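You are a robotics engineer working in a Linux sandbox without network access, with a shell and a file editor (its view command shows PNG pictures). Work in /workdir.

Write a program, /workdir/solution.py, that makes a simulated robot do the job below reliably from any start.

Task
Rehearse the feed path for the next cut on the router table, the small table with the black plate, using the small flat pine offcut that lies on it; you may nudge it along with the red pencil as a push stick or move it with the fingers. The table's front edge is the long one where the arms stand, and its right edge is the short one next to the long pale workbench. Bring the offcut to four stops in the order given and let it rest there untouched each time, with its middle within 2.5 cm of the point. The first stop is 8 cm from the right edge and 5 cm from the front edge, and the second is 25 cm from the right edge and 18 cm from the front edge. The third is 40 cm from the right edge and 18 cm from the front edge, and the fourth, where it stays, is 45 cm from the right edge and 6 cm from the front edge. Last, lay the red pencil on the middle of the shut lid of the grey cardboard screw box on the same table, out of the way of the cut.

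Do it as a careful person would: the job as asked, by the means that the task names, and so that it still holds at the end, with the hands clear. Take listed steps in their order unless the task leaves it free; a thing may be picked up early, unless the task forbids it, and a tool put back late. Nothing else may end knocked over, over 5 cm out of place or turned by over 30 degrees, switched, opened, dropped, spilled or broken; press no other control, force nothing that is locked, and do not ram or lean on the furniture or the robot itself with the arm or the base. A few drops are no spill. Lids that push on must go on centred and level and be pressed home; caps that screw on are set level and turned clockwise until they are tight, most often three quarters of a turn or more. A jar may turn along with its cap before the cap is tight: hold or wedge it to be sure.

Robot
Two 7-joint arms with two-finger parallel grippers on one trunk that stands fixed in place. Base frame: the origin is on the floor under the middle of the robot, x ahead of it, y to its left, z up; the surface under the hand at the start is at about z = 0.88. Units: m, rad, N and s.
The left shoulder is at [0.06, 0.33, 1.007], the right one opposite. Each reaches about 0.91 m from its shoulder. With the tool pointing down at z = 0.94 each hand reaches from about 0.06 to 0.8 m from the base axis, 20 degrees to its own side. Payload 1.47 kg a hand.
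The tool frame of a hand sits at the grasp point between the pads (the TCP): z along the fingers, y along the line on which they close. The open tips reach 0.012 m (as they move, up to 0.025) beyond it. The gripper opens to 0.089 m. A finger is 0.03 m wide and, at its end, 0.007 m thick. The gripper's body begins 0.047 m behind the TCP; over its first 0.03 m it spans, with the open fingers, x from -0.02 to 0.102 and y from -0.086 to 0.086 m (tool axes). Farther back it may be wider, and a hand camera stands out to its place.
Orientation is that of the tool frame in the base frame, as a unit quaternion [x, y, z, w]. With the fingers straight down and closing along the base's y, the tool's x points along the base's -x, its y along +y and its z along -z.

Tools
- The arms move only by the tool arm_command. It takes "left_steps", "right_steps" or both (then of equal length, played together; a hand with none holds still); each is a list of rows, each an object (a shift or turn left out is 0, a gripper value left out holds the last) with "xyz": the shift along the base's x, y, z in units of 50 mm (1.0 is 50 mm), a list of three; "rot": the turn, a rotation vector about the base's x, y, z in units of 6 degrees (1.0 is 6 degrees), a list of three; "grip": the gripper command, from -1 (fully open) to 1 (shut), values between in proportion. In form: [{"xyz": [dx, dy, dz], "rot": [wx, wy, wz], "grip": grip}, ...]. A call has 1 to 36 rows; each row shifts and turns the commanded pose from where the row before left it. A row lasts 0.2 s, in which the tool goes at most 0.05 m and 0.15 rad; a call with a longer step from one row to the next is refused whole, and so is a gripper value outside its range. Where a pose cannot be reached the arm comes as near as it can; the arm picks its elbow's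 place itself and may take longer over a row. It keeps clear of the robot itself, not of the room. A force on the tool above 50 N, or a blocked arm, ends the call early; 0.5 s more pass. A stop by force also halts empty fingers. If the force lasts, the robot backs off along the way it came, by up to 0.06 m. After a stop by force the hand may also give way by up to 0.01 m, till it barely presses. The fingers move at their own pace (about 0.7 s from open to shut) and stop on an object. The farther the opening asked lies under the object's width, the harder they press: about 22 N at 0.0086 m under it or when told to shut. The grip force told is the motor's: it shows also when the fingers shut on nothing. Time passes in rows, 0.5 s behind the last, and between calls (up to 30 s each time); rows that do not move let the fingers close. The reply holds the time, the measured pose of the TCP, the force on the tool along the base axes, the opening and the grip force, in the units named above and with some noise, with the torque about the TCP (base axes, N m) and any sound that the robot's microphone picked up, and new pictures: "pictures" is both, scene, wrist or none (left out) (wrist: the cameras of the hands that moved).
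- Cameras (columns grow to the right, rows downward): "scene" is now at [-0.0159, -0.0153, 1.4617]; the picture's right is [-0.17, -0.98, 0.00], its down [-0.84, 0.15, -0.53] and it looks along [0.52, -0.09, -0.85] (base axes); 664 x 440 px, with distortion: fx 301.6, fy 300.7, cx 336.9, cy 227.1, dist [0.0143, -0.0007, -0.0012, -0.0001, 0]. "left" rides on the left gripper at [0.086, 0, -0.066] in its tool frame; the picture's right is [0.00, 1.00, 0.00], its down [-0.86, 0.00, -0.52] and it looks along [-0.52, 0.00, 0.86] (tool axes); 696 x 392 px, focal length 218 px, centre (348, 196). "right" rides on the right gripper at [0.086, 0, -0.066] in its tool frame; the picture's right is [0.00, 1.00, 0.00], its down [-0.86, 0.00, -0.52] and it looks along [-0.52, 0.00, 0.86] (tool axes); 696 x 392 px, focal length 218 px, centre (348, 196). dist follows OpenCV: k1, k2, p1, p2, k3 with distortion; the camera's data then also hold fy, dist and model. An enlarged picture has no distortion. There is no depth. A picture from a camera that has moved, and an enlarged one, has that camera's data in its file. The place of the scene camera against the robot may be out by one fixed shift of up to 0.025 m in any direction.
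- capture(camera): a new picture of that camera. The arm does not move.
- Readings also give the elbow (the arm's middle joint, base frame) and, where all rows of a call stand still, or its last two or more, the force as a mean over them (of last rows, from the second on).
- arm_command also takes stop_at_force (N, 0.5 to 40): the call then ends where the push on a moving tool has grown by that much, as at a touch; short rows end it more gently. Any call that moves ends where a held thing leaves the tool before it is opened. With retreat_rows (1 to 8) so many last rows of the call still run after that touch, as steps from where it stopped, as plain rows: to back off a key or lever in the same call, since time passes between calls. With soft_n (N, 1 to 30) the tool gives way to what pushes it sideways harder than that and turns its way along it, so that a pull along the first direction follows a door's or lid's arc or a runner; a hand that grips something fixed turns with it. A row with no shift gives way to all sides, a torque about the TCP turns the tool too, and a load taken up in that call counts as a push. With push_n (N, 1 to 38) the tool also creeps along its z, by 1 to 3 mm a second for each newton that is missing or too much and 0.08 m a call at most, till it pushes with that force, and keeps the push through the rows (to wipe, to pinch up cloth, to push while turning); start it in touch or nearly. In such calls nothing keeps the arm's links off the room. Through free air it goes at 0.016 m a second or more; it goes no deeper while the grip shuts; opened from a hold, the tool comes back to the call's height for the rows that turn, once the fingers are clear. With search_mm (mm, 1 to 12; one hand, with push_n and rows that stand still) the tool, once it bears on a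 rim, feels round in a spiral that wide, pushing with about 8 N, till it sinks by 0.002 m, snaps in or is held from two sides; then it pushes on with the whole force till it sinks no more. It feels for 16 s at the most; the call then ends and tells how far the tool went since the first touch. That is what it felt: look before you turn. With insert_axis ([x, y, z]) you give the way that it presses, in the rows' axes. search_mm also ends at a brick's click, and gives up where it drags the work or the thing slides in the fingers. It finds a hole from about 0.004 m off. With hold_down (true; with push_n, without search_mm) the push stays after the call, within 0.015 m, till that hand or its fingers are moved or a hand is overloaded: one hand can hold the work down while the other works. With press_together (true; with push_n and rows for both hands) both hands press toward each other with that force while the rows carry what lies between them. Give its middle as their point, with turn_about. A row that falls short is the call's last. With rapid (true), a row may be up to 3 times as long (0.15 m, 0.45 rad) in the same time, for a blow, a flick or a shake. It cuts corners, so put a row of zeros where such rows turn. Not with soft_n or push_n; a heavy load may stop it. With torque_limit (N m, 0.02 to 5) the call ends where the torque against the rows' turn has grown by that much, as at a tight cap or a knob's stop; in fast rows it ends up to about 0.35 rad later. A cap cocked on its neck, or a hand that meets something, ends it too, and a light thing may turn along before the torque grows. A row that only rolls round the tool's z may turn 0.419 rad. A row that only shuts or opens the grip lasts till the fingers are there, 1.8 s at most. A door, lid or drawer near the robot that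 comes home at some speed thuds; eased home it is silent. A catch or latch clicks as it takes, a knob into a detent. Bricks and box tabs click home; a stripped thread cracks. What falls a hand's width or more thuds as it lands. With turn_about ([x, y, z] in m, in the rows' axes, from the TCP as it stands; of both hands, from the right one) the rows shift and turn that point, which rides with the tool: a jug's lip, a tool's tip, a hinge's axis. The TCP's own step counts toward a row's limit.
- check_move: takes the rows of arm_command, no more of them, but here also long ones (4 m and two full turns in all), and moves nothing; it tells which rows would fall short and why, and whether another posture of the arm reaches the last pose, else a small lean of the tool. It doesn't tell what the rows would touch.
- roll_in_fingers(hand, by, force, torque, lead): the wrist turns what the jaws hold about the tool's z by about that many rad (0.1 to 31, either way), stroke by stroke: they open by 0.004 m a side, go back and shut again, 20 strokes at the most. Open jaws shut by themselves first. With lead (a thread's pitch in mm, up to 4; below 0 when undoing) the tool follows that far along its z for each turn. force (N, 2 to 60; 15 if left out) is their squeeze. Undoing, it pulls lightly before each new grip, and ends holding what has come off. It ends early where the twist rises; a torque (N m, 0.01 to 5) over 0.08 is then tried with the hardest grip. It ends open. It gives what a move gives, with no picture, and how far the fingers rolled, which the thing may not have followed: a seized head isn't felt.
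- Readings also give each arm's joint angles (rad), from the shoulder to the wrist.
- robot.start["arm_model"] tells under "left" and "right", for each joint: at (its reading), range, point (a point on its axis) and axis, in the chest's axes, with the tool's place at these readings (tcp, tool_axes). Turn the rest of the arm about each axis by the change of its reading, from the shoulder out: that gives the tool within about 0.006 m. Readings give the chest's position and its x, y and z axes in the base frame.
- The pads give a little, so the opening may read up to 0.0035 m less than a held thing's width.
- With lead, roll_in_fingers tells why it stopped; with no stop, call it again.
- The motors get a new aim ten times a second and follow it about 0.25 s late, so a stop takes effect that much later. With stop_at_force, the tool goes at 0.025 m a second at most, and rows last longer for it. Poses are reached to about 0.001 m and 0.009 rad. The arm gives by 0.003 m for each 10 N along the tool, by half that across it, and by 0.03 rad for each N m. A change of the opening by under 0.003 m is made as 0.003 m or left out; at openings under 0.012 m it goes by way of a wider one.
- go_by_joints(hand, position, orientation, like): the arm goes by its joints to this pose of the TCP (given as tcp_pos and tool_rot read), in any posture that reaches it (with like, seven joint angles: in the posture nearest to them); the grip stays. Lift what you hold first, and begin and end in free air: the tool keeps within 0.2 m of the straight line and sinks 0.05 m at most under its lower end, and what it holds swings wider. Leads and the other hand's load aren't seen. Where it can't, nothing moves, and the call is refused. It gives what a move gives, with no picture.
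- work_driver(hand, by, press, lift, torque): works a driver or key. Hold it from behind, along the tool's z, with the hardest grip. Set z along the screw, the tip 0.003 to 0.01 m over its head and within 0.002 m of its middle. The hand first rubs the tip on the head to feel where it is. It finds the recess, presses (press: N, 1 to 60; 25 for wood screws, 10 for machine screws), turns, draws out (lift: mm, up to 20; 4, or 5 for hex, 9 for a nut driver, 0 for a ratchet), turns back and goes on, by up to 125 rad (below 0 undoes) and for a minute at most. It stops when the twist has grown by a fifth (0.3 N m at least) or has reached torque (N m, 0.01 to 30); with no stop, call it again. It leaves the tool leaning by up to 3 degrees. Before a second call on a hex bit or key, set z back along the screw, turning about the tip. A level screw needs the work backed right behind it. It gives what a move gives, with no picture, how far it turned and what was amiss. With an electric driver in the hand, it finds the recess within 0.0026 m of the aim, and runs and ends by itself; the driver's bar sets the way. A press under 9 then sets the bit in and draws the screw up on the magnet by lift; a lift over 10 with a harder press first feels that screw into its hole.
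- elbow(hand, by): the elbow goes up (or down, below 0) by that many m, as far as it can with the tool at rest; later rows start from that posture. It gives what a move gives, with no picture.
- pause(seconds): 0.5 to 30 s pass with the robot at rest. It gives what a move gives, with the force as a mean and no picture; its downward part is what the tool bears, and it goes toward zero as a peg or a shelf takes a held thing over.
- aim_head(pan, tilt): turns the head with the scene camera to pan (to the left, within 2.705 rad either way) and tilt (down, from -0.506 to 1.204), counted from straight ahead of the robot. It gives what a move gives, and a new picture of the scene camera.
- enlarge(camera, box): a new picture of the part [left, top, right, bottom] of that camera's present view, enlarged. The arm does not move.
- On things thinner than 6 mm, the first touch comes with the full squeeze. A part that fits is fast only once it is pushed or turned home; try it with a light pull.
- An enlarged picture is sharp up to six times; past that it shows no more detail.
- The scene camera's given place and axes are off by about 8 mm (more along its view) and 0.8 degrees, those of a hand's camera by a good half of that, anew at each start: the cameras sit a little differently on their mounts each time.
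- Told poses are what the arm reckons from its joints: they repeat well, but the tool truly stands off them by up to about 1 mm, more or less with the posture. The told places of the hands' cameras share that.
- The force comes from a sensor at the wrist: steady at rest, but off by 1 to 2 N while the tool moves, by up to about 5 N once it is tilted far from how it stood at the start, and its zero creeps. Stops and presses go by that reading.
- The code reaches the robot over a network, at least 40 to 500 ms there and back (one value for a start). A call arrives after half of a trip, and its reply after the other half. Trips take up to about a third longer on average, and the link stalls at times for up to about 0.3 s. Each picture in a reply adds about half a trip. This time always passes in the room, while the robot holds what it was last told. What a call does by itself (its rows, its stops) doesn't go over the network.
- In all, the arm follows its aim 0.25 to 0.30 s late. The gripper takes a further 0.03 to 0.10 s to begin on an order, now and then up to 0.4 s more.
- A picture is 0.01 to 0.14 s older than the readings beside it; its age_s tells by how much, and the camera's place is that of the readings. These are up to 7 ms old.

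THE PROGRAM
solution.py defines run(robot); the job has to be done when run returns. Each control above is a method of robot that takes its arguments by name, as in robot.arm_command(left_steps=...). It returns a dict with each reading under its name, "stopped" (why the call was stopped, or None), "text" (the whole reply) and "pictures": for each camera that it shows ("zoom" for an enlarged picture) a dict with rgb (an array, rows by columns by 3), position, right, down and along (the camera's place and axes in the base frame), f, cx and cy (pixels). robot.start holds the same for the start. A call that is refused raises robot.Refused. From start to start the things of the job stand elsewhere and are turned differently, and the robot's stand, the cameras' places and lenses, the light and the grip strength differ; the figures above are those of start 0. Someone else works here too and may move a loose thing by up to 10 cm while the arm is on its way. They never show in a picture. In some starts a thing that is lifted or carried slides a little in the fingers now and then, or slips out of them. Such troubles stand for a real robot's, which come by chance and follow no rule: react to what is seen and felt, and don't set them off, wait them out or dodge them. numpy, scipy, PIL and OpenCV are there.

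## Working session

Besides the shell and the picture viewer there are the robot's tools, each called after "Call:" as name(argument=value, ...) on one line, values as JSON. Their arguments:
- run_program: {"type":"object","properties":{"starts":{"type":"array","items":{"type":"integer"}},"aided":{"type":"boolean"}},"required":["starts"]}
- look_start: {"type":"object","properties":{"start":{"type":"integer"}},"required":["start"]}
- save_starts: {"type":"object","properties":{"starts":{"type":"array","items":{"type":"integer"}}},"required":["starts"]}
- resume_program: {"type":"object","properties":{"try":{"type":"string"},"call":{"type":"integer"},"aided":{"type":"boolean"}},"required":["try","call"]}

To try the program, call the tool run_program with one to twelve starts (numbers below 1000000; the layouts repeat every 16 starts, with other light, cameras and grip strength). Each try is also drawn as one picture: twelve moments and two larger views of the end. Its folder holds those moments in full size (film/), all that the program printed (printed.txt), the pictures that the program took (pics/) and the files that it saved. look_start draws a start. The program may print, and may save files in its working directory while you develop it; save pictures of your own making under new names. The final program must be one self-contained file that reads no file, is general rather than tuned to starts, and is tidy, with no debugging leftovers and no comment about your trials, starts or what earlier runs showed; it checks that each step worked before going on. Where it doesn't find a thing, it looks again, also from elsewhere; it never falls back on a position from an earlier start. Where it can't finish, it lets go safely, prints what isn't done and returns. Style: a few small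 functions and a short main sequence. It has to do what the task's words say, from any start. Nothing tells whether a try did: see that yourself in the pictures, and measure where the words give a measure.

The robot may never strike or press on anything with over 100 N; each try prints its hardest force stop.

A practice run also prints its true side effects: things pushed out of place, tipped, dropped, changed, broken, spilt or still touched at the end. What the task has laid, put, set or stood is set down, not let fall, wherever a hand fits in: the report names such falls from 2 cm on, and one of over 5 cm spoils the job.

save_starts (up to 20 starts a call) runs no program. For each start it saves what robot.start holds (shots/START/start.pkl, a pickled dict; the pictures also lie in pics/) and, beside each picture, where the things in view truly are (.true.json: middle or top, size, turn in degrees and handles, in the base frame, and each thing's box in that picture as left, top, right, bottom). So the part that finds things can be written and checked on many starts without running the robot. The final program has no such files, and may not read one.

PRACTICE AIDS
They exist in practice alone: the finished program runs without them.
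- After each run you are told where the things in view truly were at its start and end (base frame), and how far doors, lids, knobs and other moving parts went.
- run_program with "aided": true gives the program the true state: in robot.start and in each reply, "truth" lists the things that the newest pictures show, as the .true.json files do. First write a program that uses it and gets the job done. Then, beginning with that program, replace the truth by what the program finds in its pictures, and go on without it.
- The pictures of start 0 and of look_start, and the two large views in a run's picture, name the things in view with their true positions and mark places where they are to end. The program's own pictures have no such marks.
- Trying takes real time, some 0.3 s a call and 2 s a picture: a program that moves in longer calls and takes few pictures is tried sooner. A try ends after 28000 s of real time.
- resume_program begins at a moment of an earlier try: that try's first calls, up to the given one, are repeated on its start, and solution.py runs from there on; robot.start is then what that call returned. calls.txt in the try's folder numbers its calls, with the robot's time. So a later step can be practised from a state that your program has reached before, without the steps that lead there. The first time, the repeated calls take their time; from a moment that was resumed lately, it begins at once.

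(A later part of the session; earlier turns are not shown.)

```bash
cd /workdir && cat my/final.py && cat my/dbg.py && ls runs
```

```text
"""Rehearse the feed path on the router table with the pine offcut, then lay the pencil on the screw box."""
from collections import namedtuple

import cv2
import numpy as np
from scipy.optimize import least_squares
from scipy.spatial.transform import Rotation

# Points on the table are (from the front edge, from the right edge). All lengths are in metres.
STOPS = [(0.05, 0.08), (0.18, 0.25), (0.18, 0.40), (0.06, 0.45)]
SIDINGS = [(0.06, 0.26), (0.27, 0.26)]  # room to lay a thing aside, clear of all stops
OPEN_DEPTH = 0.22                       # behind this, other tools may stand close or overhang
TABLE_SIZE = np.array([0.45, 0.70])
TABLE_Z = 0.88
LID_Z = TABLE_Z + 0.065

HOVER, CLOSE, GRASP = 0.11, 0.055, 0.026  # heights of the TCP over the surface that a thing lies on
LIFT = 0.014
REACH = 0.66
FULL_OPENING = 0.089
TOLERANCE = 0.012
TRIES = 8
GOOD_MATCH = 0.58

# The right hand's views of the table, mirrored for the left: offset from the plate's middle, heading, tilt.
VIEWS = [((-0.14, -0.13), 0.0, 0.3), ((-0.04, -0.23), np.pi / 2, 0.0), ((-0.11, -0.15), 2.9, 0.3)]

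# The table's front and right edges, then the plate's four: the axis that each one crosses, where to expect it
# from the plate's middle, on which side it is lighter, and how far to follow it each way.
EDGES = [(0, -0.245, 1, 0.33), (1, -0.35, 1, 0.22),
         (0, -0.127, -1, 0.14), (0, 0.127, 1, 0.14), (1, -0.159, -1, 0.11), (1, 0.159, 1, 0.11)]

# How a thing looks from above. tint weighs the log of red, green and blue; its outline shows at all the given
# heights; it looks the same after the given turn; patches are (x, y, length, width, tint), painted in order.
Shape = namedtuple('Shape', 'name tint heights turn patches width opening', defaults=(0, FULL_OPENING))
PLATE = Shape('black plate', (-1, 0, 2), [0], np.pi, [(0, 0, 0.314, 0.378, 1), (0, 0, 0.254, 0.318, 0)])
OFFCUT = Shape('offcut', (0, 1, -1), [0, 0.018], np.pi, [(0, 0, 0.094, 0.074, 0), (0, 0, 0.07, 0.05, 1)],
               width=0.05, opening=0.08)
PENCIL = Shape('pencil', (1, -1, 0), [0.004], np.pi, [(0, 0, 0.16, 0.024, 0), (0, 0, 0.136, 0.008, 1)],
               width=0.007, opening=0.032)
LID = Shape('screw box', (1, 0, 0), [0], 2 * np.pi,
            [(0, 0.003, 0.078, 0.104, 1), (0, 0.008, 0.041, 0.028, 0),        # card, window
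             (0, 0.05, 0.02, 0.012, 0), (0, 0.053, 0.078, 0.008, 0),          # thumb notch, open front
             (0.02, -0.033, 0.016, 0.018, 0.4), (-0.003, -0.029, 0.024, 0.004, 0.4),
             (-0.015, -0.038, 0.042, 0.008, 0.6)])                            # print

Place = namedtuple('Place', 'xy yaw z')


class Trouble(Exception):
    """A step can't be finished."""


# ---------------------------------------------------------------- geometry

def wrap(angle):
    return (angle + np.pi) % (2 * np.pi) - np.pi


def turned(xy, yaw):
    c, s = np.cos(yaw), np.sin(yaw)
    return np.asarray(xy) @ np.array([[c, s], [-s, c]])


def to_base(frame, xy):
    return frame.xy + turned(xy, frame.yaw)


def to_frame(frame, xy):
    return turned(xy - frame.xy, -frame.yaw)


def gap(a, b):
    """The least distance between two points or lists of points."""
    return np.linalg.norm(np.atleast_2d(a)[:, None] - np.atleast_2d(b), axis=-1).min()


def pencil_line(place):
    return to_base(place, np.linspace((-0.088, 0), (0.088, 0), 20))


def grid(half, pitch):
    rows, columns = (np.arange(-n, n + 1) * pitch for n in np.ceil(np.broadcast_to(half, 2) / pitch))
    return np.stack(np.meshgrid(rows, columns, indexing='ij'), -1)


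def tool(heading, tilt=0.0):
    """Fingers down, the camera's side facing the heading and raised by the tilt."""
    return Rotation.from_euler('ZYX', [heading, -tilt, np.pi])


# ---------------------------------------------------------------- seeing

def axes(pic):
    return np.array([pic['right'], pic['down'], pic['along']])


def corrected(pic, mount):
    """The picture with its camera shifted and turned by the mount's error."""
    right, down, along = Rotation.from_rotvec(mount[3:]).as_matrix() @ axes(pic)
    return dict(pic, position=pic['position'] + mount[:3] @ axes(pic), right=right, down=down, along=along)


def in_camera(pic, xy, z):
    return (np.insert(xy, 2, z, axis=-1) - pic['position']) @ axes(pic).T


def project(pic, xy, z):
    ray = in_camera(pic, xy, z)
    scale = pic['f'] / np.maximum(ray[..., 2], 1e-3)
    return np.float32(pic['cx'] + ray[..., 0] * scale), np.float32(pic['cy'] + ray[..., 1] * scale)


def top_view(pic, tint, xy, z):
    """The picture's tint at these points of a level plane; NaN where it doesn't show them."""
    image = np.where(pic.get('hidden', False), np.nan, np.log(pic['rgb'] + 60.0) @ tint)
    return cv2.remap(np.float32(image), *project(pic, xy, z), cv2.INTER_LINEAR, borderValue=np.nan)


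def stencil(shape, yaw, pitch):
    """The turned shape's pattern, less its mean, and the weight of each of its points."""
    x, y, length, width, ground = shape.patches[0]
    half = abs(turned([[length, width], [length, -width]], yaw)).max(0) / 2 + np.hypot(x, y)
    local = turned(grid(half, pitch), -yaw)
    covers = [np.clip((np.divide(p[2:4], 2) - abs(local - p[:2])) / pitch + 0.5, 0, 1).prod(-1)
              for p in shape.patches]
    pattern = ground
    for cover, patch in zip(covers, shape.patches):
        pattern = pattern + cover * (patch[4] - pattern)
    weight = covers[0] / covers[0].sum()
    return pattern - (weight * pattern).sum(), weight


def match(pic, shape, near, span, yaws, pitch, table):
    """The score and place of the best correlation. Faint and partly hidden matches score less."""
    xy = near.xy + grid(span + np.hypot(*shape.patches[0][2:4]) / 2, pitch)
    view = np.min([top_view(pic, shape.tint, xy, near.z + height) for height in shape.heights], 0)
    seen = ~np.isnan(view)
    if table and near.z == table.z:
        seen &= (abs(to_frame(table, xy) - TABLE_SIZE / 2) < TABLE_SIZE / 2 - 0.003).all(-1)
    view, seen, within = np.where(seen, view, 0), np.float32(seen), (abs(xy - near.xy) <= span).all(-1)
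    best = -1, near
    for yaw in yaws:
        pattern, weight = stencil(shape, yaw, pitch)
        terms = [(seen, 1), (view, 1), (view ** 2, 1), (seen, pattern), (view, pattern)]
        n, v, vv, p, vp = (cv2.filter2D(image, -1, weight * kernel) for image, kernel in terms)
        mean = v / np.maximum(n, 1e-3)
        spread = np.maximum(vv - mean * v, 0) + 0.04 ** 2
        score = within * (vp - mean * p) / np.sqrt(spread * (weight * pattern ** 2).sum())
        peak = np.unravel_index(score.argmax(), score.shape)
        if score[peak] > best[0]:
            best = score[peak], Place(xy[peak], yaw, near.z)
    return best


def find(pic, shape, near, span, table=None):
    """The thing's place within the span of the given one and on its level, or None."""
    step = np.radians(6)
    _, rough = match(pic, shape, near, span, np.arange(-shape.turn / 2, shape.turn / 2, step), 0.003, table)
    score, place = match(pic, shape, rough, 0.012, rough.yaw + np.linspace(-step, step, 13), 0.001, table)
    return place if score > GOOD_MATCH else None


def edge_rays(pic, plate, axis, offset, sign, extent):
    """Rays, in the camera's axes, to the sharpest step in lightness at each centimetre of one edge."""
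    local = grid([0.025, extent], 0.001)[:, ::10] + [offset, 0]
    xy = to_base(plate, local[..., ::-1] if axis else local)
    view = np.exp(top_view(pic, PLATE.tint, xy, plate.z))
    step = np.maximum(sign * (view[4:] - view[:-4]), 0)
    clear = step.max(0) > 15
    step, xy = step[:, clear], xy[2:-2, clear]
    weight = (step ** 2 * (abs(np.arange(len(step))[:, None] - step.argmax(0)) <= 3))[..., None]
    return in_camera(pic, (weight * xy).sum(0) / weight.sum(0), plate.z)


def fit_edges(pics, plate):
    """Make the edges agree in all pictures of one camera. Gives the error of its mount, the table's
    front right corner, and for each edge how many points lie on it."""
    rays = [[edge_rays(pic, plate, *edge) for pic in pics] for edge in EDGES]
    guess = np.r_[np.zeros(6), plate.yaw, [edge[1] for edge in EDGES]]
    slack = np.repeat([0.003, 0.004, 0.05, 0.02], [3, 3, 1, len(EDGES)])

    def misses(x):
        cameras = [corrected(pic, x[:6]) for pic in pics]
        for edge, offset, bundles in zip(EDGES, x[7:], rays):
            ways = [(camera['position'], bundle @ axes(camera)) for camera, bundle in zip(cameras, bundles)]
            hits = np.vstack([eye + way * (plate.z - eye[2]) / way[:, 2:] for eye, way in ways])
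            yield to_frame(plate._replace(yaw=x[6]), hits[:, :2])[:, edge[0]] - offset

    def cost(x, scale):
        return np.r_[np.arctan(np.concatenate(list(misses(x))) / scale), (x - guess) / slack]

    x = guess
    for scale in (0.01, 0.002):
        x = least_squares(cost, x, x_scale=0.01, args=(scale,)).x
    corner = Place(plate.xy + turned(x[7:9], x[6]), x[6], plate.z)
    return x[:6], corner, [(abs(miss) < 0.002).sum() for miss in misses(x)]


# ---------------------------------------------------------------- moving

class Hand:
    """One arm with its gripper and its camera."""

    def __init__(self, robot, name):
        self.robot, self.name = robot, name
        self.side = 1 if name == 'left' else -1
        self.shoulder = np.array([0.06, 0.33 * self.side])
        self.mount = np.zeros(6)
        self.parked = self.shut = False
        self.read(robot.start)

    def read(self, reply):
        position = np.array(reply[self.name + '_tcp_pos'])
        self.xy, self.z = position[:2], position[2]
        self.rotation = Rotation.from_quat(reply[self.name + '_tool_rot'])
        ahead = self.rotation.apply([1, 0, 0])
        self.heading, self.tilt = np.arctan2(ahead[1], ahead[0]), np.arcsin(ahead[2])
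        self.width = reply[self.name + '_width']

    @property
    def holding(self):
        return self.shut and self.width > 0.003

    def bearing(self, xy):
        return np.arctan2(*(xy - self.shoulder)[::-1])

    def twist(self, xy, heading):
        return wrap(heading - self.bearing(xy))

    def reaches(self, xy):
        return gap(xy, self.shoulder) <= REACH

    def drawn_in(self, xy, radius):
        return self.shoulder + (xy - self.shoulder) * min(1, radius / gap(xy, self.shoulder))

    def play(self, rows, **guard):
        """Run the rows; False if they were cut short."""
        self.parked = False
        for first in range(0, len(rows), 36):
            reply = self.robot.arm_command(**{self.name + '_steps': rows[first:first + 36]}, **guard)
            self.read(reply)
            if reply['stopped']:
                return False
        return True

    def grip(self, opening):
        self.shut = opening == 0
        self.play([{'grip': 1 - 2 * min(opening / FULL_OPENING, 1)}])

    def move(self, xy, z, heading=None, tilt=0.0, step=0.04, **guard):
        """Go in a straight line, turning the way that keeps the wrist in its range. True on arrival."""
        heading = self.heading if heading is None else heading
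        turn = (self.bearing(xy) + self.twist(xy, heading)
                - self.bearing(self.xy) - self.twist(self.xy, self.heading))
        shift, lean = np.r_[xy - self.xy, z - self.z], tilt - self.tilt
        count = int(max(np.linalg.norm(shift) / step, np.hypot(turn, lean) / 0.12)) + 1
        poses = [tool(self.heading + turn * k / count, self.tilt + lean * k / count) for k in range(1, count + 1)]
        self.play([{'xyz': (shift / count / 0.05).tolist(), 'rot': ((b * a.inv()).as_rotvec(degrees=True) / 6).tolist()}
                   for a, b in zip([self.rotation] + poses, poses)], **guard)
        return gap(self.xy, xy) < 0.006 and abs(self.z - z) < 0.004

    def let_go(self):
        """Lower what the fingers hold till it touches down, release it, and rise clear of it."""
        if self.holding:
            self.move(self.xy, TABLE_Z + GRASP - 0.004, step=0.0015, stop_at_force=3)
            self.grip(self.width + 0.026)
        self.move(self.xy, self.z + 0.03)
        self.move(self.drawn_in(self.xy, 0.62), self.z + 0.055)
        self.grip(FULL_OPENING)

    def park(self):
        """Go up and out to the side, with the elbow up."""
        if self.parked:
            return
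        if self.z < 1.05:
            self.move(self.drawn_in(self.xy, 0.6), 1.06)
        xy, z, heading = np.array([0.36, 0.45 * self.side]), 1.18, 0.4 * self.side
        posture = [-self.side * self.bearing(xy), -0.1, 0, 1.9, 0, 1.3, self.side * self.twist(xy, heading)]
        try:
            self.read(self.robot.go_by_joints(hand=self.name, position=[*xy.tolist(), z],
                                              orientation=tool(heading).as_quat().tolist(), like=posture))
        except self.robot.Refused:
            self.move(xy, z, heading)
        self.parked = True

    def look(self):
        """A picture from the hand's camera, with the parts marked that the gripper hides."""
        pic = corrected(self.robot.capture(camera=self.name)['pictures'][self.name], self.mount)
        length = 0.028 - 2.7 * (self.width - 0.019) ** 2
        tips = self.rotation.apply([[0.018, side * self.width / 2, length] for side in (-1, 1)]) + [*self.xy, self.z]
        (left, right), (top, _) = project(pic, tips[:, :2], tips[:, 2])
        rows, columns = np.indices(pic['rgb'].shape[:2])
        below, outside = rows - top, np.maximum(left - columns, columns - right)
        return dict(pic, hidden=(rows > 310) | (below > 0) & (outside > -12) & (outside < 40 + 1.2 * below))

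    def look_from(self, plate, view, z=1.2):
        (x, y), heading, tilt = view
        self.move(to_base(plate, (x, -self.side * y)), z, plate.yaw - self.side * heading, tilt)
        return self.look()


# ---------------------------------------------------------------- the job

def find_plate(robot):
    for pan in (0.0, 0.4, -0.4):
        pic = robot.aim_head(pan=pan, tilt=0.95)['pictures']['scene']
        plate = find(pic, PLATE, Place(np.array([0.55, 0.0]), 0.0, TABLE_Z), 0.35)
        if plate:
            return plate
    raise Trouble("the router table wasn't found")


def survey(hand, plate):
    """Calibrate the hand's camera on the table's edges, and give the table's front right corner."""
    for z in (1.18, 1.14, 1.22):
        pics = [hand.look_from(plate, view, z) for view in VIEWS]
        mount, corner, support = fit_edges(pics, find(pics[0], PLATE, plate, 0.06) or plate)
        if sum(support) > 200 and (hand.name == 'left' or min(support[:2]) > 20):
            hand.mount = hand.mount + mount
            return corner
    raise Trouble("the table's edges couldn't be measured")


class Work:
    """The measured table, and the hands that take turns over it."""

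    def __init__(self, robot, left, right):
        self.robot, self.left, self.right = robot, left, right
        left.park()
        right.park()
        self.plate = find_plate(robot)
        self.table = survey(right, self.plate)

    def place(self, point):
        """A point of the table, for a thing that lies parallel to the front edge."""
        return Place(to_base(self.table, point), self.table.yaw + np.pi / 2, TABLE_Z)

    def use(self, hand):
        (self.left if hand is self.right else self.right).park()
        if not hand.mount.any():
            survey(hand, self.plate)
        return hand

    def spot(self, pic, shape, z=TABLE_Z):
        return find(pic, shape, self.place(TABLE_SIZE / 2)._replace(z=z), 0.35, self.table)

    def search(self, shape, z=TABLE_Z):
        """Look over the table from one side after another till the thing shows."""
        for view in VIEWS * 2:
            place = self.spot(self.use(self.right).look_from(self.plate, view), shape, z)
            if place:
                return place
        raise Trouble(f"the {shape.name} wasn't found")

    def heading(self, hand, place):
        """Of the two ways along the thing, the one that twists the wrist less and spares the tools at the back."""
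        def cost(heading):
            twist = abs(hand.twist(place.xy, heading))
            at_back = to_frame(self.table, place.xy)[0] > 0.26 and np.cos(heading - self.table.yaw) > 0.5
            return twist + 3 * at_back + 6 * (twist > 2.8)
        return min(place.yaw, place.yaw + np.pi, key=cost)

    def approach(self, shape, place):
        """Hover over the thing, following it if it lies elsewhere. Gives the hand and the exact place, or None."""
        for _ in range(3):
            hand = self.use(self.right if self.right.reaches(place.xy) else self.left)
            hand.move(hand.drawn_in(place.xy, 0.62), place.z + HOVER, self.heading(hand, place))
            expected, place = place, find(hand.look(), shape, place, 0.13, self.table)
            if not place or gap(place.xy, expected.xy) < 0.015:
                break
        return hand, place

    def grasp(self, hand, shape, place):
        """Close the fingers on the thing, after a last look that it still lies there. True if they hold it."""
        hand.grip(shape.opening)
        if not hand.move(place.xy, place.z + CLOSE, self.heading(hand, place), stop_at_force=5):
            return False
        seen = find(hand.look(), shape, place, 0.03, self.table)
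        if not seen or gap(seen.xy, place.xy) > TOLERANCE:
            return False
        if not hand.move(place.xy, place.z + GRASP, step=0.004, stop_at_force=5):
            return False
        hand.grip(0)
        return hand.holding and abs(hand.width - shape.width) < 0.005

    def in_the_open(self, place):
        """The nearest point to the place that is out from among the tools at the back."""
        front, right = to_frame(self.table, place.xy)
        return to_base(self.table, (min(front, OPEN_DEPTH), right)) if place.z == TABLE_Z else place.xy

    def route(self, hand, start, goal, lift):
        """A low way to the goal: out into the open, across the table, and up only in front of the box."""
        out, heading = self.in_the_open(start), self.heading(hand, goal)
        legs = [(start.xy, start.z + 0.004, None), (out, start.z + 0.004, None), (out, start.z + lift, None)]
        if goal.z == start.z:
            return legs + [(goal.xy, goal.z + lift, heading)]
        foot = to_base(goal, (0, 0.12))
        return legs + [(foot, start.z + lift, heading), (foot, goal.z + LIFT, None), (goal.xy, goal.z + LIFT, None)]

    def siding(self, other):
        return max(map(self.place, SIDINGS), key=lambda place: gap(pencil_line(place), other))

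    def shift(self, shape, place, goal, other):
        """One try at moving the thing to the goal, past the points that the other loose thing takes up."""
        hand, place = self.approach(shape, place)
        if not place:
            return
        if not hand.reaches(goal.xy):
            goal = self.siding(other)
        passes_offcut = shape is PENCIL and gap(np.linspace(place.xy, goal.xy, 20), other) < 0.14
        if self.grasp(hand, shape, place):
            for xy, z, heading in self.route(hand, place, goal, 0.026 if passes_offcut else LIFT):
                if not (hand.move(xy, z + GRASP, heading, step=0.02) and hand.holding):
                    break
        hand.let_go()


def feed(work, stop):
    """Bring the offcut to the stop, with the pencil out of the way, and see that it rests there."""
    goal = work.place(stop)
    for _ in range(TRIES):
        offcut = work.search(OFFCUT)
        if gap(offcut.xy, goal.xy) < TOLERANCE:
            work.robot.pause(seconds=2)
            return offcut
        pencil = work.spot(work.right.look(), PENCIL)
        taken = pencil_line(pencil) if pencil else goal.xy
        if pencil and gap(taken, [offcut.xy, work.in_the_open(offcut), goal.xy]) < 0.07:
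            work.shift(PENCIL, pencil, work.siding(offcut.xy), offcut.xy)
        else:
            work.shift(OFFCUT, offcut, goal, taken)
    raise Trouble("the offcut couldn't be brought to its stop")


def stow_pencil(work):
    """Lay the pencil across the middle of the lid, and see that it lies there."""
    lid = None
    for _ in range(TRIES):
        hand, lid = work.approach(LID, lid or work.search(LID, LID_Z))
        if not lid:
            continue
        pencil = find(hand.look(), PENCIL, lid, 0.07)
        if pencil and gap(pencil.xy, lid.xy) < TOLERANCE:
            return
        work.shift(PENCIL, pencil or work.search(PENCIL), lid, work.place(STOPS[-1]).xy)
    raise Trouble("the pencil couldn't be laid on the lid")


def run(robot):
    hands = [Hand(robot, 'left'), Hand(robot, 'right')]
    to_do = [f'stop {n + 1}' for n in range(len(STOPS))] + ['pencil on the lid', 'last check of the offcut']
    try:
        work = Work(robot, *hands)
        for stop in STOPS:
            front, right = to_frame(work.table, feed(work, stop).xy) * 100
            print(f'{to_do.pop(0)}: {right:.1f} cm from the right edge, {front:.1f} cm from the front edge')
        stow_pencil(work)
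        to_do.pop(0)
        feed(work, STOPS[-1])
    except (Trouble, robot.Refused) as trouble:
        print(f"Not done: {', '.join(to_do)} ({trouble})")
    for hand in hands:
        if hand.holding:
            hand.let_go()
        hand.park()


# ======== development wrapper
import pickle as _pk, time as _tm
_run = run
def run(robot):
    log=[]; truth={}; lines=[]
    def note(r):
        for t in r.get('truth') or []: truth[t['name']]=t
    note(robot.start)
    class Spy:
        start=robot.start; Refused=robot.Refused
        def __getattr__(s,n):
            def call(**k):
                r=getattr(robot,n)(**k); note(r)
                if n in('arm_command','go_by_joints'):
                    h=k.get('hand') or ('left' if 'left_steps' in k else 'right')
                    lines.append('%s %s n=%d %s t=%.1f pos=%s w=%.4f gf=%.1f F=%s q=%s %s'%(n[:3],h[0],len(k.get(h+'_steps',[])),k.get('stop_at_force',''),r['t'],r[h+'_tcp_pos'],r[h+'_width'],r[h+'_grip_force'],r[h+'_wrist_force'],r[h+'_joint angles'],r['stopped'] or ''))
                return r
            return call
    g=globals(); _match=match; _move=Hand.move; _feed=feed; _fit=fit_edges
    def m(pic,shape,near,span,yaws,pitch,table):
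        t=_tm.process_time(); s,p=_match(pic,shape,near,span,yaws,pitch,table)
        if pitch<0.002:
            T=truth.get({'offcut':'pine scrap','pencil':'pencil','screw box':'screw box lid'}.get(shape.name))
            e=np.round((p.xy-T['centre'][:2])*1000) if T else None
            lines.append('  FIND %d %s z=%.3f score %.2f at %s yaw %.0f err %s'%(len(log),shape.name,p.z,s,np.round(p.xy,3),np.degrees(p.yaw),e))
            log.append((shape.name,pic,dict(truth),dict(score=s,xy=p.xy,yaw=p.yaw,z=p.z,table=table and tuple(table))))
        return s,p
    def mv(s,xy,z,*a,**k):
        ok=_move(s,xy,z,*a,**k)
        if not ok: lines.append('  SHORT of %s %.3f'%(np.round(xy,3),z))
        return ok
    def fd(work,stop):
        r=_feed(work,stop)
        if 'pine scrap' in truth: lines.append('STOP %s true-goal %s'%(stop,np.round((np.array(truth['pine scrap']['centre'][:2])-np.array(truth['router table top']['top'][:2])+[.19,.35]-stop)*1000)))
        return r
    def ft(pics,plate):
        r=_fit(pics,plate); lines.append('FIT %s %s %s'%(np.round(r[0]*1000,1),r[1],[int(i) for i in r[2]])); return r
    g.update(match=m,feed=fd,fit_edges=ft); Hand.move=mv
    try: _run(Spy())
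    finally:
        open('trace.txt','w').write('\n'.join(lines)+'\n'); _pk.dump(log,open('finds.pkl','wb'))
002_start1
003_start0
004_start0
005_start1
005_start12
006_start0
006_start10
006_start11
006_start13
006_start2
006_start3
006_start4
006_start5
006_start6
006_start7
006_start8
006_start9
007_start16
007_start28
008_start16
008_start17
008_start18
008_start19
008_start20
008_start21
008_start22
008_start23
```

```bash
cd /workdir; cat my/sum2.py; cat my/w1.py
```

```text
import sys,glob,re,pickle,numpy as np
for d in sorted(glob.glob(sys.argv[1]),key=lambda s:int(s.split('start')[1])):
    T=open(d+'/trace.txt').read().split('\n')
    stops=[l.split('true-goal')[1].replace('.','').replace('  ',' ') for l in T if l.startswith('STOP')]
    sc={}
    for l in T:
        m=re.match(r'  FIND (\d+) (.*) z=(\S+) score (\S+)',l)
        if m: sc.setdefault(m[2][:3]+('L' if m[3]!='0.880' and m[2]=='pencil' else ''),[]).append((float(m[4]),int(m[1])))
    low={k:['%d:%.2f'%(i,s) for s,i in v if s<0.7] for k,v in sc.items()}
    odd=[(i,l[:l.index('gf=')+7].replace('arm ','')+' '+l.split('] ')[-1][-45:]) for i,l in enumerate(T) if l.startswith('arm') and 'stopped' in l and ' 3 t=' not in l]
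    short=[(i,l.strip()) for i,l in enumerate(T) if 'SHORT' in l and '0.902' not in l]
    sets=[re.search(r'pos=\[\S+ \S+ (\S+)\]',l)[1][2:] for l in T if ' 3 t=' in l]
    print(d.split('/')[1],''.join(stops),'\n   low',{k:v for k,v in low.items() if v},'set',' '.join(sets),odd or '',short or '')
import sys,pickle; sys.path.insert(0,'my')
from data import sheet
from final import *
L=pickle.load(open(sys.argv[1]+'/finds.pkl','rb'))
ims=[]
for i in map(int,sys.argv[2:]):
    name,pic,tr,f=L[i]
    sh={s.name:s for s in (PLATE,OFFCUT,PENCIL,LID)}[name]
    im=pic['rgb'].copy()
    if 'hidden' in pic: im[pic['hidden'],1]=im[pic['hidden'],1]//2+60
    xy=f['xy']+grid(0.098,0.001)
    a=cv2.remap(pic['rgb'],*project(pic,xy,f['z']+sh.heights[-1]),cv2.INTER_LINEAR)
    v=np.min([top_view(pic,sh.tint,xy,f['z']+h) for h in sh.heights],0)
    b=np.dstack([np.nan_to_num(v-np.nanmedian(v))*700+80]*3); b[np.isnan(v)]=(0,0,120)
    side=np.clip(np.vstack([a[::-1,::-1],b[::-1,::-1]]),0,255).astype('u1')[:392]
    im=np.ascontiguousarray(np.hstack([im[:392],side])); cv2.putText(im,'%d %s %.2f'%(i,name,f['score']),(2,14),0,.5,(255,255,0)); ims.append(im)
sheet(ims,2)
```

```bash
cd /workdir && python3 my/sum2.py 'runs/008*'; grep -n -B14 -A8 '0.9158' runs/008_start19/trace.txt | cut -c1-170; echo; grep -n -B14 -A8 '0.9124' runs/008_start23/trace.txt | cut -c1-170; python3 my/w1.py runs/008_start23 7 30
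```

```text
008_start16  [-6 -3] [-5 -2] [-7 -3] [-7 -1] [-7 -1] 
   low {'scr': ['30:0.51'], 'penL': ['33:0.33']} set 9064 9059 9071 9071 9059 973  
008_start17  [-6 -0] [-5 -2] [-5 -2] [-6 -2] [-6 -2] 
   low {'scr': ['26:0.52'], 'penL': ['29:0.38']} set 9055 9063 9058 9065 906 9727  
008_start18  [-5 -2] [-5 -3] [-5 -0] [-5 -2] [-5 -2] 
   low {'scr': ['26:0.54', '33:0.69'], 'penL': ['29:0.34']} set 9067 9058 9057 9066 9058 9711  
008_start19  [-6 -2] [-5 -4] [-4 -3] [-5 -3] [-5 -3] 
   low {'pen': ['5:0.35'], 'scr': ['30:0.52', '37:0.67'], 'penL': ['33:0.36']} set 9066 9062 9065 9066 9158 973  
008_start20  [-7 -0] [-6 -1] [-6 -1] [-6 -1] [-6 -1] 
   low {'scr': ['26:0.52'], 'penL': ['29:0.35']} set 9059 9056 9053 9057 9723 [(43, 'r n=11  t=83.3 pos=[0.4319, -0.0561, 0.9228] w=0.0000 gf=15.4 l; the commanded pose is now the measured one')] 
008_start21  [-5 -1] [-4 -1] [-4 -1] [-4 -1] [-4 -1] 
   low {'scr': ['22:0.52', '29:0.67'], 'penL': ['25:0.29']} set 9064 906 9066 9072 9711  
008_start22  [-5 1] [-6 -4] [-5 -2] [-6 -3] [-6 -3] 
   low {'scr': ['26:0.52'], 'penL': ['29:0.36']} set 9057 9058 906 9061 9061 9728  
008_start23  [-4 -2] [-2 -3] [-3 -1] [-3 -1] [-3 -1] 
   low {'off': ['7:0.66', '30:0.68'], 'scr': ['22:0.63'], 'penL': ['24:0.35']} set 9124 9058 9064 9058 9721  
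109-arm r n=1  t=182.2 pos=[0.3435, -0.063, 1.2] w=0.0888 gf=0.0 F=[0.2, -0.9, 0.3] q=[0.229, -0.461, 0.463, 1.831, 0.012, 1.491, 0.677] 
110-  FIND 25 offcut z=0.880 score 0.77 at [0.438 0.101] yaw -90 err [2. 4.]
111-  FIND 26 pencil z=0.880 score 0.85 at [ 0.524 -0.04 ] yaw -90 err [-0.  9.]
112-arm r n=14  t=188.1 pos=[0.4372, 0.1013, 0.9894] w=0.0888 gf=0.2 F=[0.1, -0.4, 0.7] q=[0.459, 0.372, 0.482, 1.538, -0.173, 1.274, -0.611] 
113-  FIND 27 offcut z=0.880 score 0.83 at [0.437 0.098] yaw -90 err [1. 1.]
114-arm r n=1  t=189.6 pos=[0.4374, 0.1009, 0.9898] w=0.0799 gf=0.1 F=[0.2, -0.3, 0.7] q=[0.464, 0.375, 0.48, 1.531, -0.18, 1.283, -0.604] 
115-arm r n=2 5 t=192.4 pos=[0.4372, 0.0973, 0.9354] w=0.0799 gf=0.1 F=[0.0, -0.6, 0.8] q=[0.45, 0.394, 0.471, 1.665, -0.19, 1.126, -0.599] 
116-  FIND 28 offcut z=0.880 score 0.82 at [0.436 0.098] yaw -90 err [-0.  1.]
117-arm r n=8 5 t=195.1 pos=[0.4359, 0.0983, 0.9061] w=0.0799 gf=0.1 F=[-0.3, -0.4, 0.5] q=[0.456, 0.422, 0.463, 1.712, -0.209, 1.054, -0.585] 
118-arm r n=1  t=196.9 pos=[0.4359, 0.0984, 0.9063] w=0.0500 gf=28.0 F=[-0.2, -0.4, 0.6] q=[0.456, 0.422, 0.463, 1.712, -0.208, 1.054, -0.585] 
119-arm r n=1  t=197.8 pos=[0.4369, 0.0976, 0.9094] w=0.0500 gf=28.1 F=[0.0, -0.6, -0.1] q=[0.459, 0.424, 0.461, 1.696, -0.213, 1.075, -0.583] 
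120-arm r n=1  t=199.0 pos=[0.4362, 0.0979, 0.9105] w=0.0500 gf=27.1 F=[0.0, -1.0, 0.7] q=[0.457, 0.417, 0.463, 1.707, -0.211, 1.065, -0.583] 
121-arm r n=1  t=199.8 pos=[0.4369, 0.0978, 0.9194] w=0.0500 gf=27.4 F=[-0.1, -0.6, 0.2] q=[0.456, 0.41, 0.464, 1.689, -0.206, 1.089, -0.588] 
122-arm r n=7  t=201.9 pos=[0.3141, 0.1482, 0.9204] w=0.0500 gf=27.9 F=[0.0, -0.8, 0.2] q=[0.597, 0.323, 0.545, 1.817, -0.187, 1.056, -0.361] 
123:arm r n=13 3 t=203.7 pos=[0.3148, 0.1486, 0.9158] w=0.0500 gf=27.8 F=[0.0, -0.9, 1.9] q=[0.6, 0.326, 0.541, 1.827, -0.199, 1.038, -0.353] stopped in row 6 (right hand
124-  SHORT of [0.314 0.148] 0.902
125-arm r n=1  t=204.8 pos=[0.3146, 0.1484, 0.9155] w=0.0759 gf=0.1 F=[0.1, -0.7, 0.7] q=[0.6, 0.326, 0.541, 1.829, -0.199, 1.037, -0.353] 
126-arm r n=1  t=205.6 pos=[0.3144, 0.1477, 0.9453] w=0.0759 gf=0.1 F=[0.4, -0.4, 0.6] q=[0.59, 0.295, 0.552, 1.78, -0.168, 1.117, -0.375] 
127-arm r n=2  t=206.7 pos=[0.314, 0.148, 0.9998] w=0.0759 gf=0.1 F=[0.0, -0.4, 0.3] q=[0.59, 0.26, 0.562, 1.665, -0.14, 1.262, -0.393] 
128-arm r n=1  t=207.7 pos=[0.3136, 0.1483, 1.0005] w=0.0888 gf=0.1 F=[0.1, -0.6, 0.5] q=[0.59, 0.258, 0.562, 1.663, -0.14, 1.262, -0.393] 
129-arm r n=14  t=211.1 pos=[0.3449, -0.0636, 1.1986] w=0.0888 gf=0.1 F=[0.4, -0.9, 0.1] q=[0.265, -0.452, 0.438, 1.834, -0.007, 1.485, 0.689] 
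130-  FIND 29 offcut z=0.880 score 0.82 at [0.316 0.151] yaw -90 err [1. 4.]
131-STOP (0.06, 0.45) true-goal [-5. -3.]

9-arm r n=25  t=28.5 pos=[0.3902, -0.0553, 1.1996] w=0.0888 gf=0.0 F=[-0.2, -0.2, -0.1] q=[-0.492, -0.564, 0.866, 1.724, 0.319, 1.508, 0.38] 
10-  FIND 2 offcut z=0.880 score 0.82 at [ 0.519 -0.074] yaw -85 err [-0. -0.]
11-  FIND 3 pencil z=0.880 score 0.88 at [ 0.398 -0.255] yaw 46 err [-2. -4.]
12-arm r n=15  t=34.5 pos=[0.5194, -0.0742, 0.9903] w=0.0888 gf=0.2 F=[0.0, -0.1, 0.4] q=[-0.298, 0.267, 0.902, 1.754, -0.215, 1.23, -1.002] 
13-  FIND 4 offcut z=0.880 score 0.86 at [ 0.52  -0.075] yaw -83 err [ 1. -1.]
14-arm r n=1  t=36.0 pos=[0.5192, -0.0746, 0.9899] w=0.0800 gf=0.1 F=[-0.1, -0.1, -0.1] q=[-0.298, 0.265, 0.902, 1.756, -0.215, 1.229, -1.0] 
15-arm r n=2 5 t=38.8 pos=[0.5192, -0.0757, 0.935] w=0.0800 gf=0.1 F=[-0.3, 0.0, 0.0] q=[-0.283, 0.311, 0.874, 1.869, -0.269, 1.082, -0.998] 
16-  FIND 5 offcut z=0.880 score 0.86 at [ 0.52  -0.075] yaw -83 err [ 1. -1.]
17-arm r n=8 5 t=41.4 pos=[0.5206, -0.075, 0.906] w=0.0800 gf=0.0 F=[0.0, 0.0, 0.2] q=[-0.26, 0.354, 0.848, 1.906, -0.312, 1.016, -0.97] 
18-arm r n=1  t=43.2 pos=[0.5206, -0.075, 0.9063] w=0.0500 gf=28.1 F=[-0.1, 0.0, 0.0] q=[-0.262, 0.354, 0.85, 1.906, -0.311, 1.014, -0.972] 
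19-arm r n=1  t=44.1 pos=[0.5205, -0.0748, 0.9104] w=0.0500 gf=27.7 F=[-0.6, -0.2, -0.2] q=[-0.255, 0.353, 0.848, 1.892, -0.312, 1.037, -0.969] 
20-arm r n=3  t=45.5 pos=[0.4765, -0.0752, 0.9099] w=0.0500 gf=28.0 F=[0.0, 0.1, -0.3] q=[-0.323, 0.197, 0.911, 2.059, -0.183, 0.97, -1.012] 
21-arm r n=1  t=46.5 pos=[0.4767, -0.075, 0.9201] w=0.0500 gf=28.1 F=[0.0, 0.3, -0.2] q=[-0.328, 0.171, 0.916, 2.053, -0.164, 0.984, -1.025] 
22-arm r n=12  t=49.5 pos=[0.3053, -0.2225, 0.9199] w=0.0500 gf=27.5 F=[0.1, 0.0, 0.3] q=[-0.183, -0.794, 0.548, 2.749, 0.424, 1.145, -1.534] 
23:arm r n=12 3 t=51.5 pos=[0.3062, -0.2227, 0.9124] w=0.0500 gf=28.5 F=[-0.2, 0.2, 0.1] q=[-0.201, -0.785, 0.574, 2.761, 0.443, 1.124, -1.546] stopped in row 7 (right ha
24-  SHORT of [ 0.305 -0.222] 0.902
25:arm r n=1  t=52.8 pos=[0.3062, -0.2226, 0.9124] w=0.0760 gf=0.1 F=[-0.4, 0.0, 0.0] q=[-0.201, -0.785, 0.581, 2.758, 0.438, 1.124, -1.539] 
26-arm r n=1  t=53.6 pos=[0.3056, -0.2232, 0.9424] w=0.0760 gf=0.1 F=[-0.7, 0.2, -0.3] q=[-0.194, -0.833, 0.525, 2.705, 0.408, 1.216, -1.539] 
27-arm r n=2  t=54.6 pos=[0.3056, -0.2228, 0.9969] w=0.0760 gf=0.1 F=[0.0, 0.1, 0.1] q=[-0.222, -0.85, 0.471, 2.56, 0.358, 1.386, -1.538] 
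28-arm r n=1  t=55.7 pos=[0.3057, -0.2228, 0.9969] w=0.0888 gf=0.0 F=[-0.1, 0.3, 0.0] q=[-0.222, -0.848, 0.471, 2.56, 0.356, 1.386, -1.536] 
29-arm r n=14  t=59.1 pos=[0.3897, -0.0563, 1.2] w=0.0888 gf=0.1 F=[0.1, 0.3, 0.0] q=[-0.81, -0.799, 0.901, 1.695, 0.595, 1.642, 0.169] 
30-  FIND 6 offcut z=0.880 score 0.71 at [ 0.307 -0.222] yaw -90 err [ 1. -0.]
31-STOP (0.05, 0.08) true-goal [-4. -2.]
32-arm r n=1  t=63.8 pos=[0.3905, -0.056, 1.2] w=0.0888 gf=0.1 F=[-0.2, 0.3, 0.1] q=[-0.801, -0.803, 0.895, 1.705, 0.599, 1.63, 0.157] 
33-  FIND 7 offcut z=0.880 score 0.66 at [ 0.307 -0.222] yaw -90 err [ 1. -0.]
```

View /workdir/my/m.png

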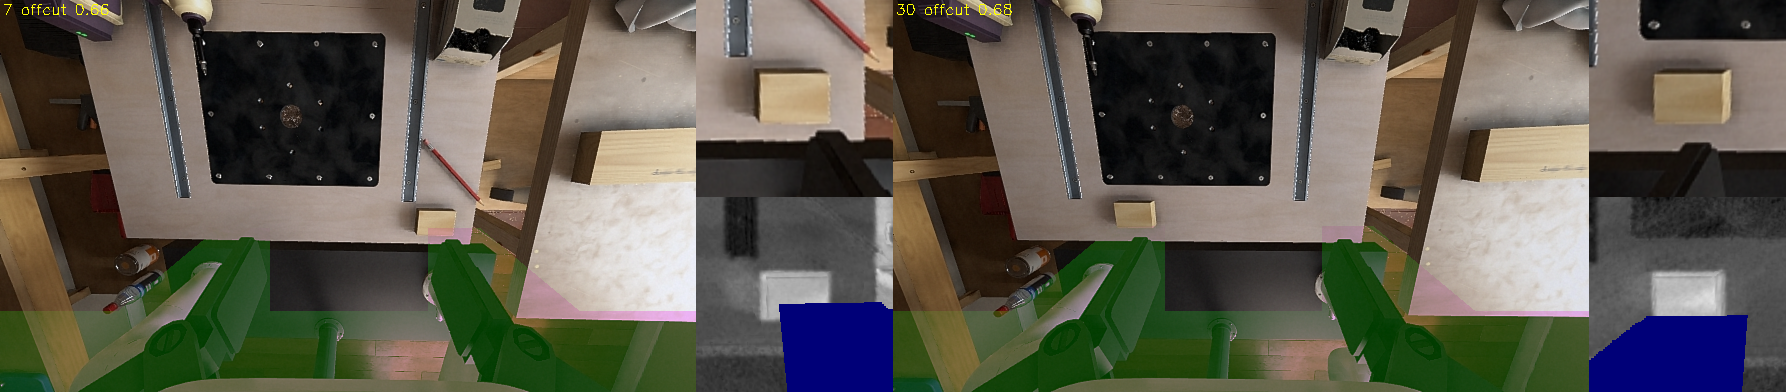

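```bash
cd /workdir && cat my/final.py my/dbg.py > solution.py
```

```text
(no output)
```

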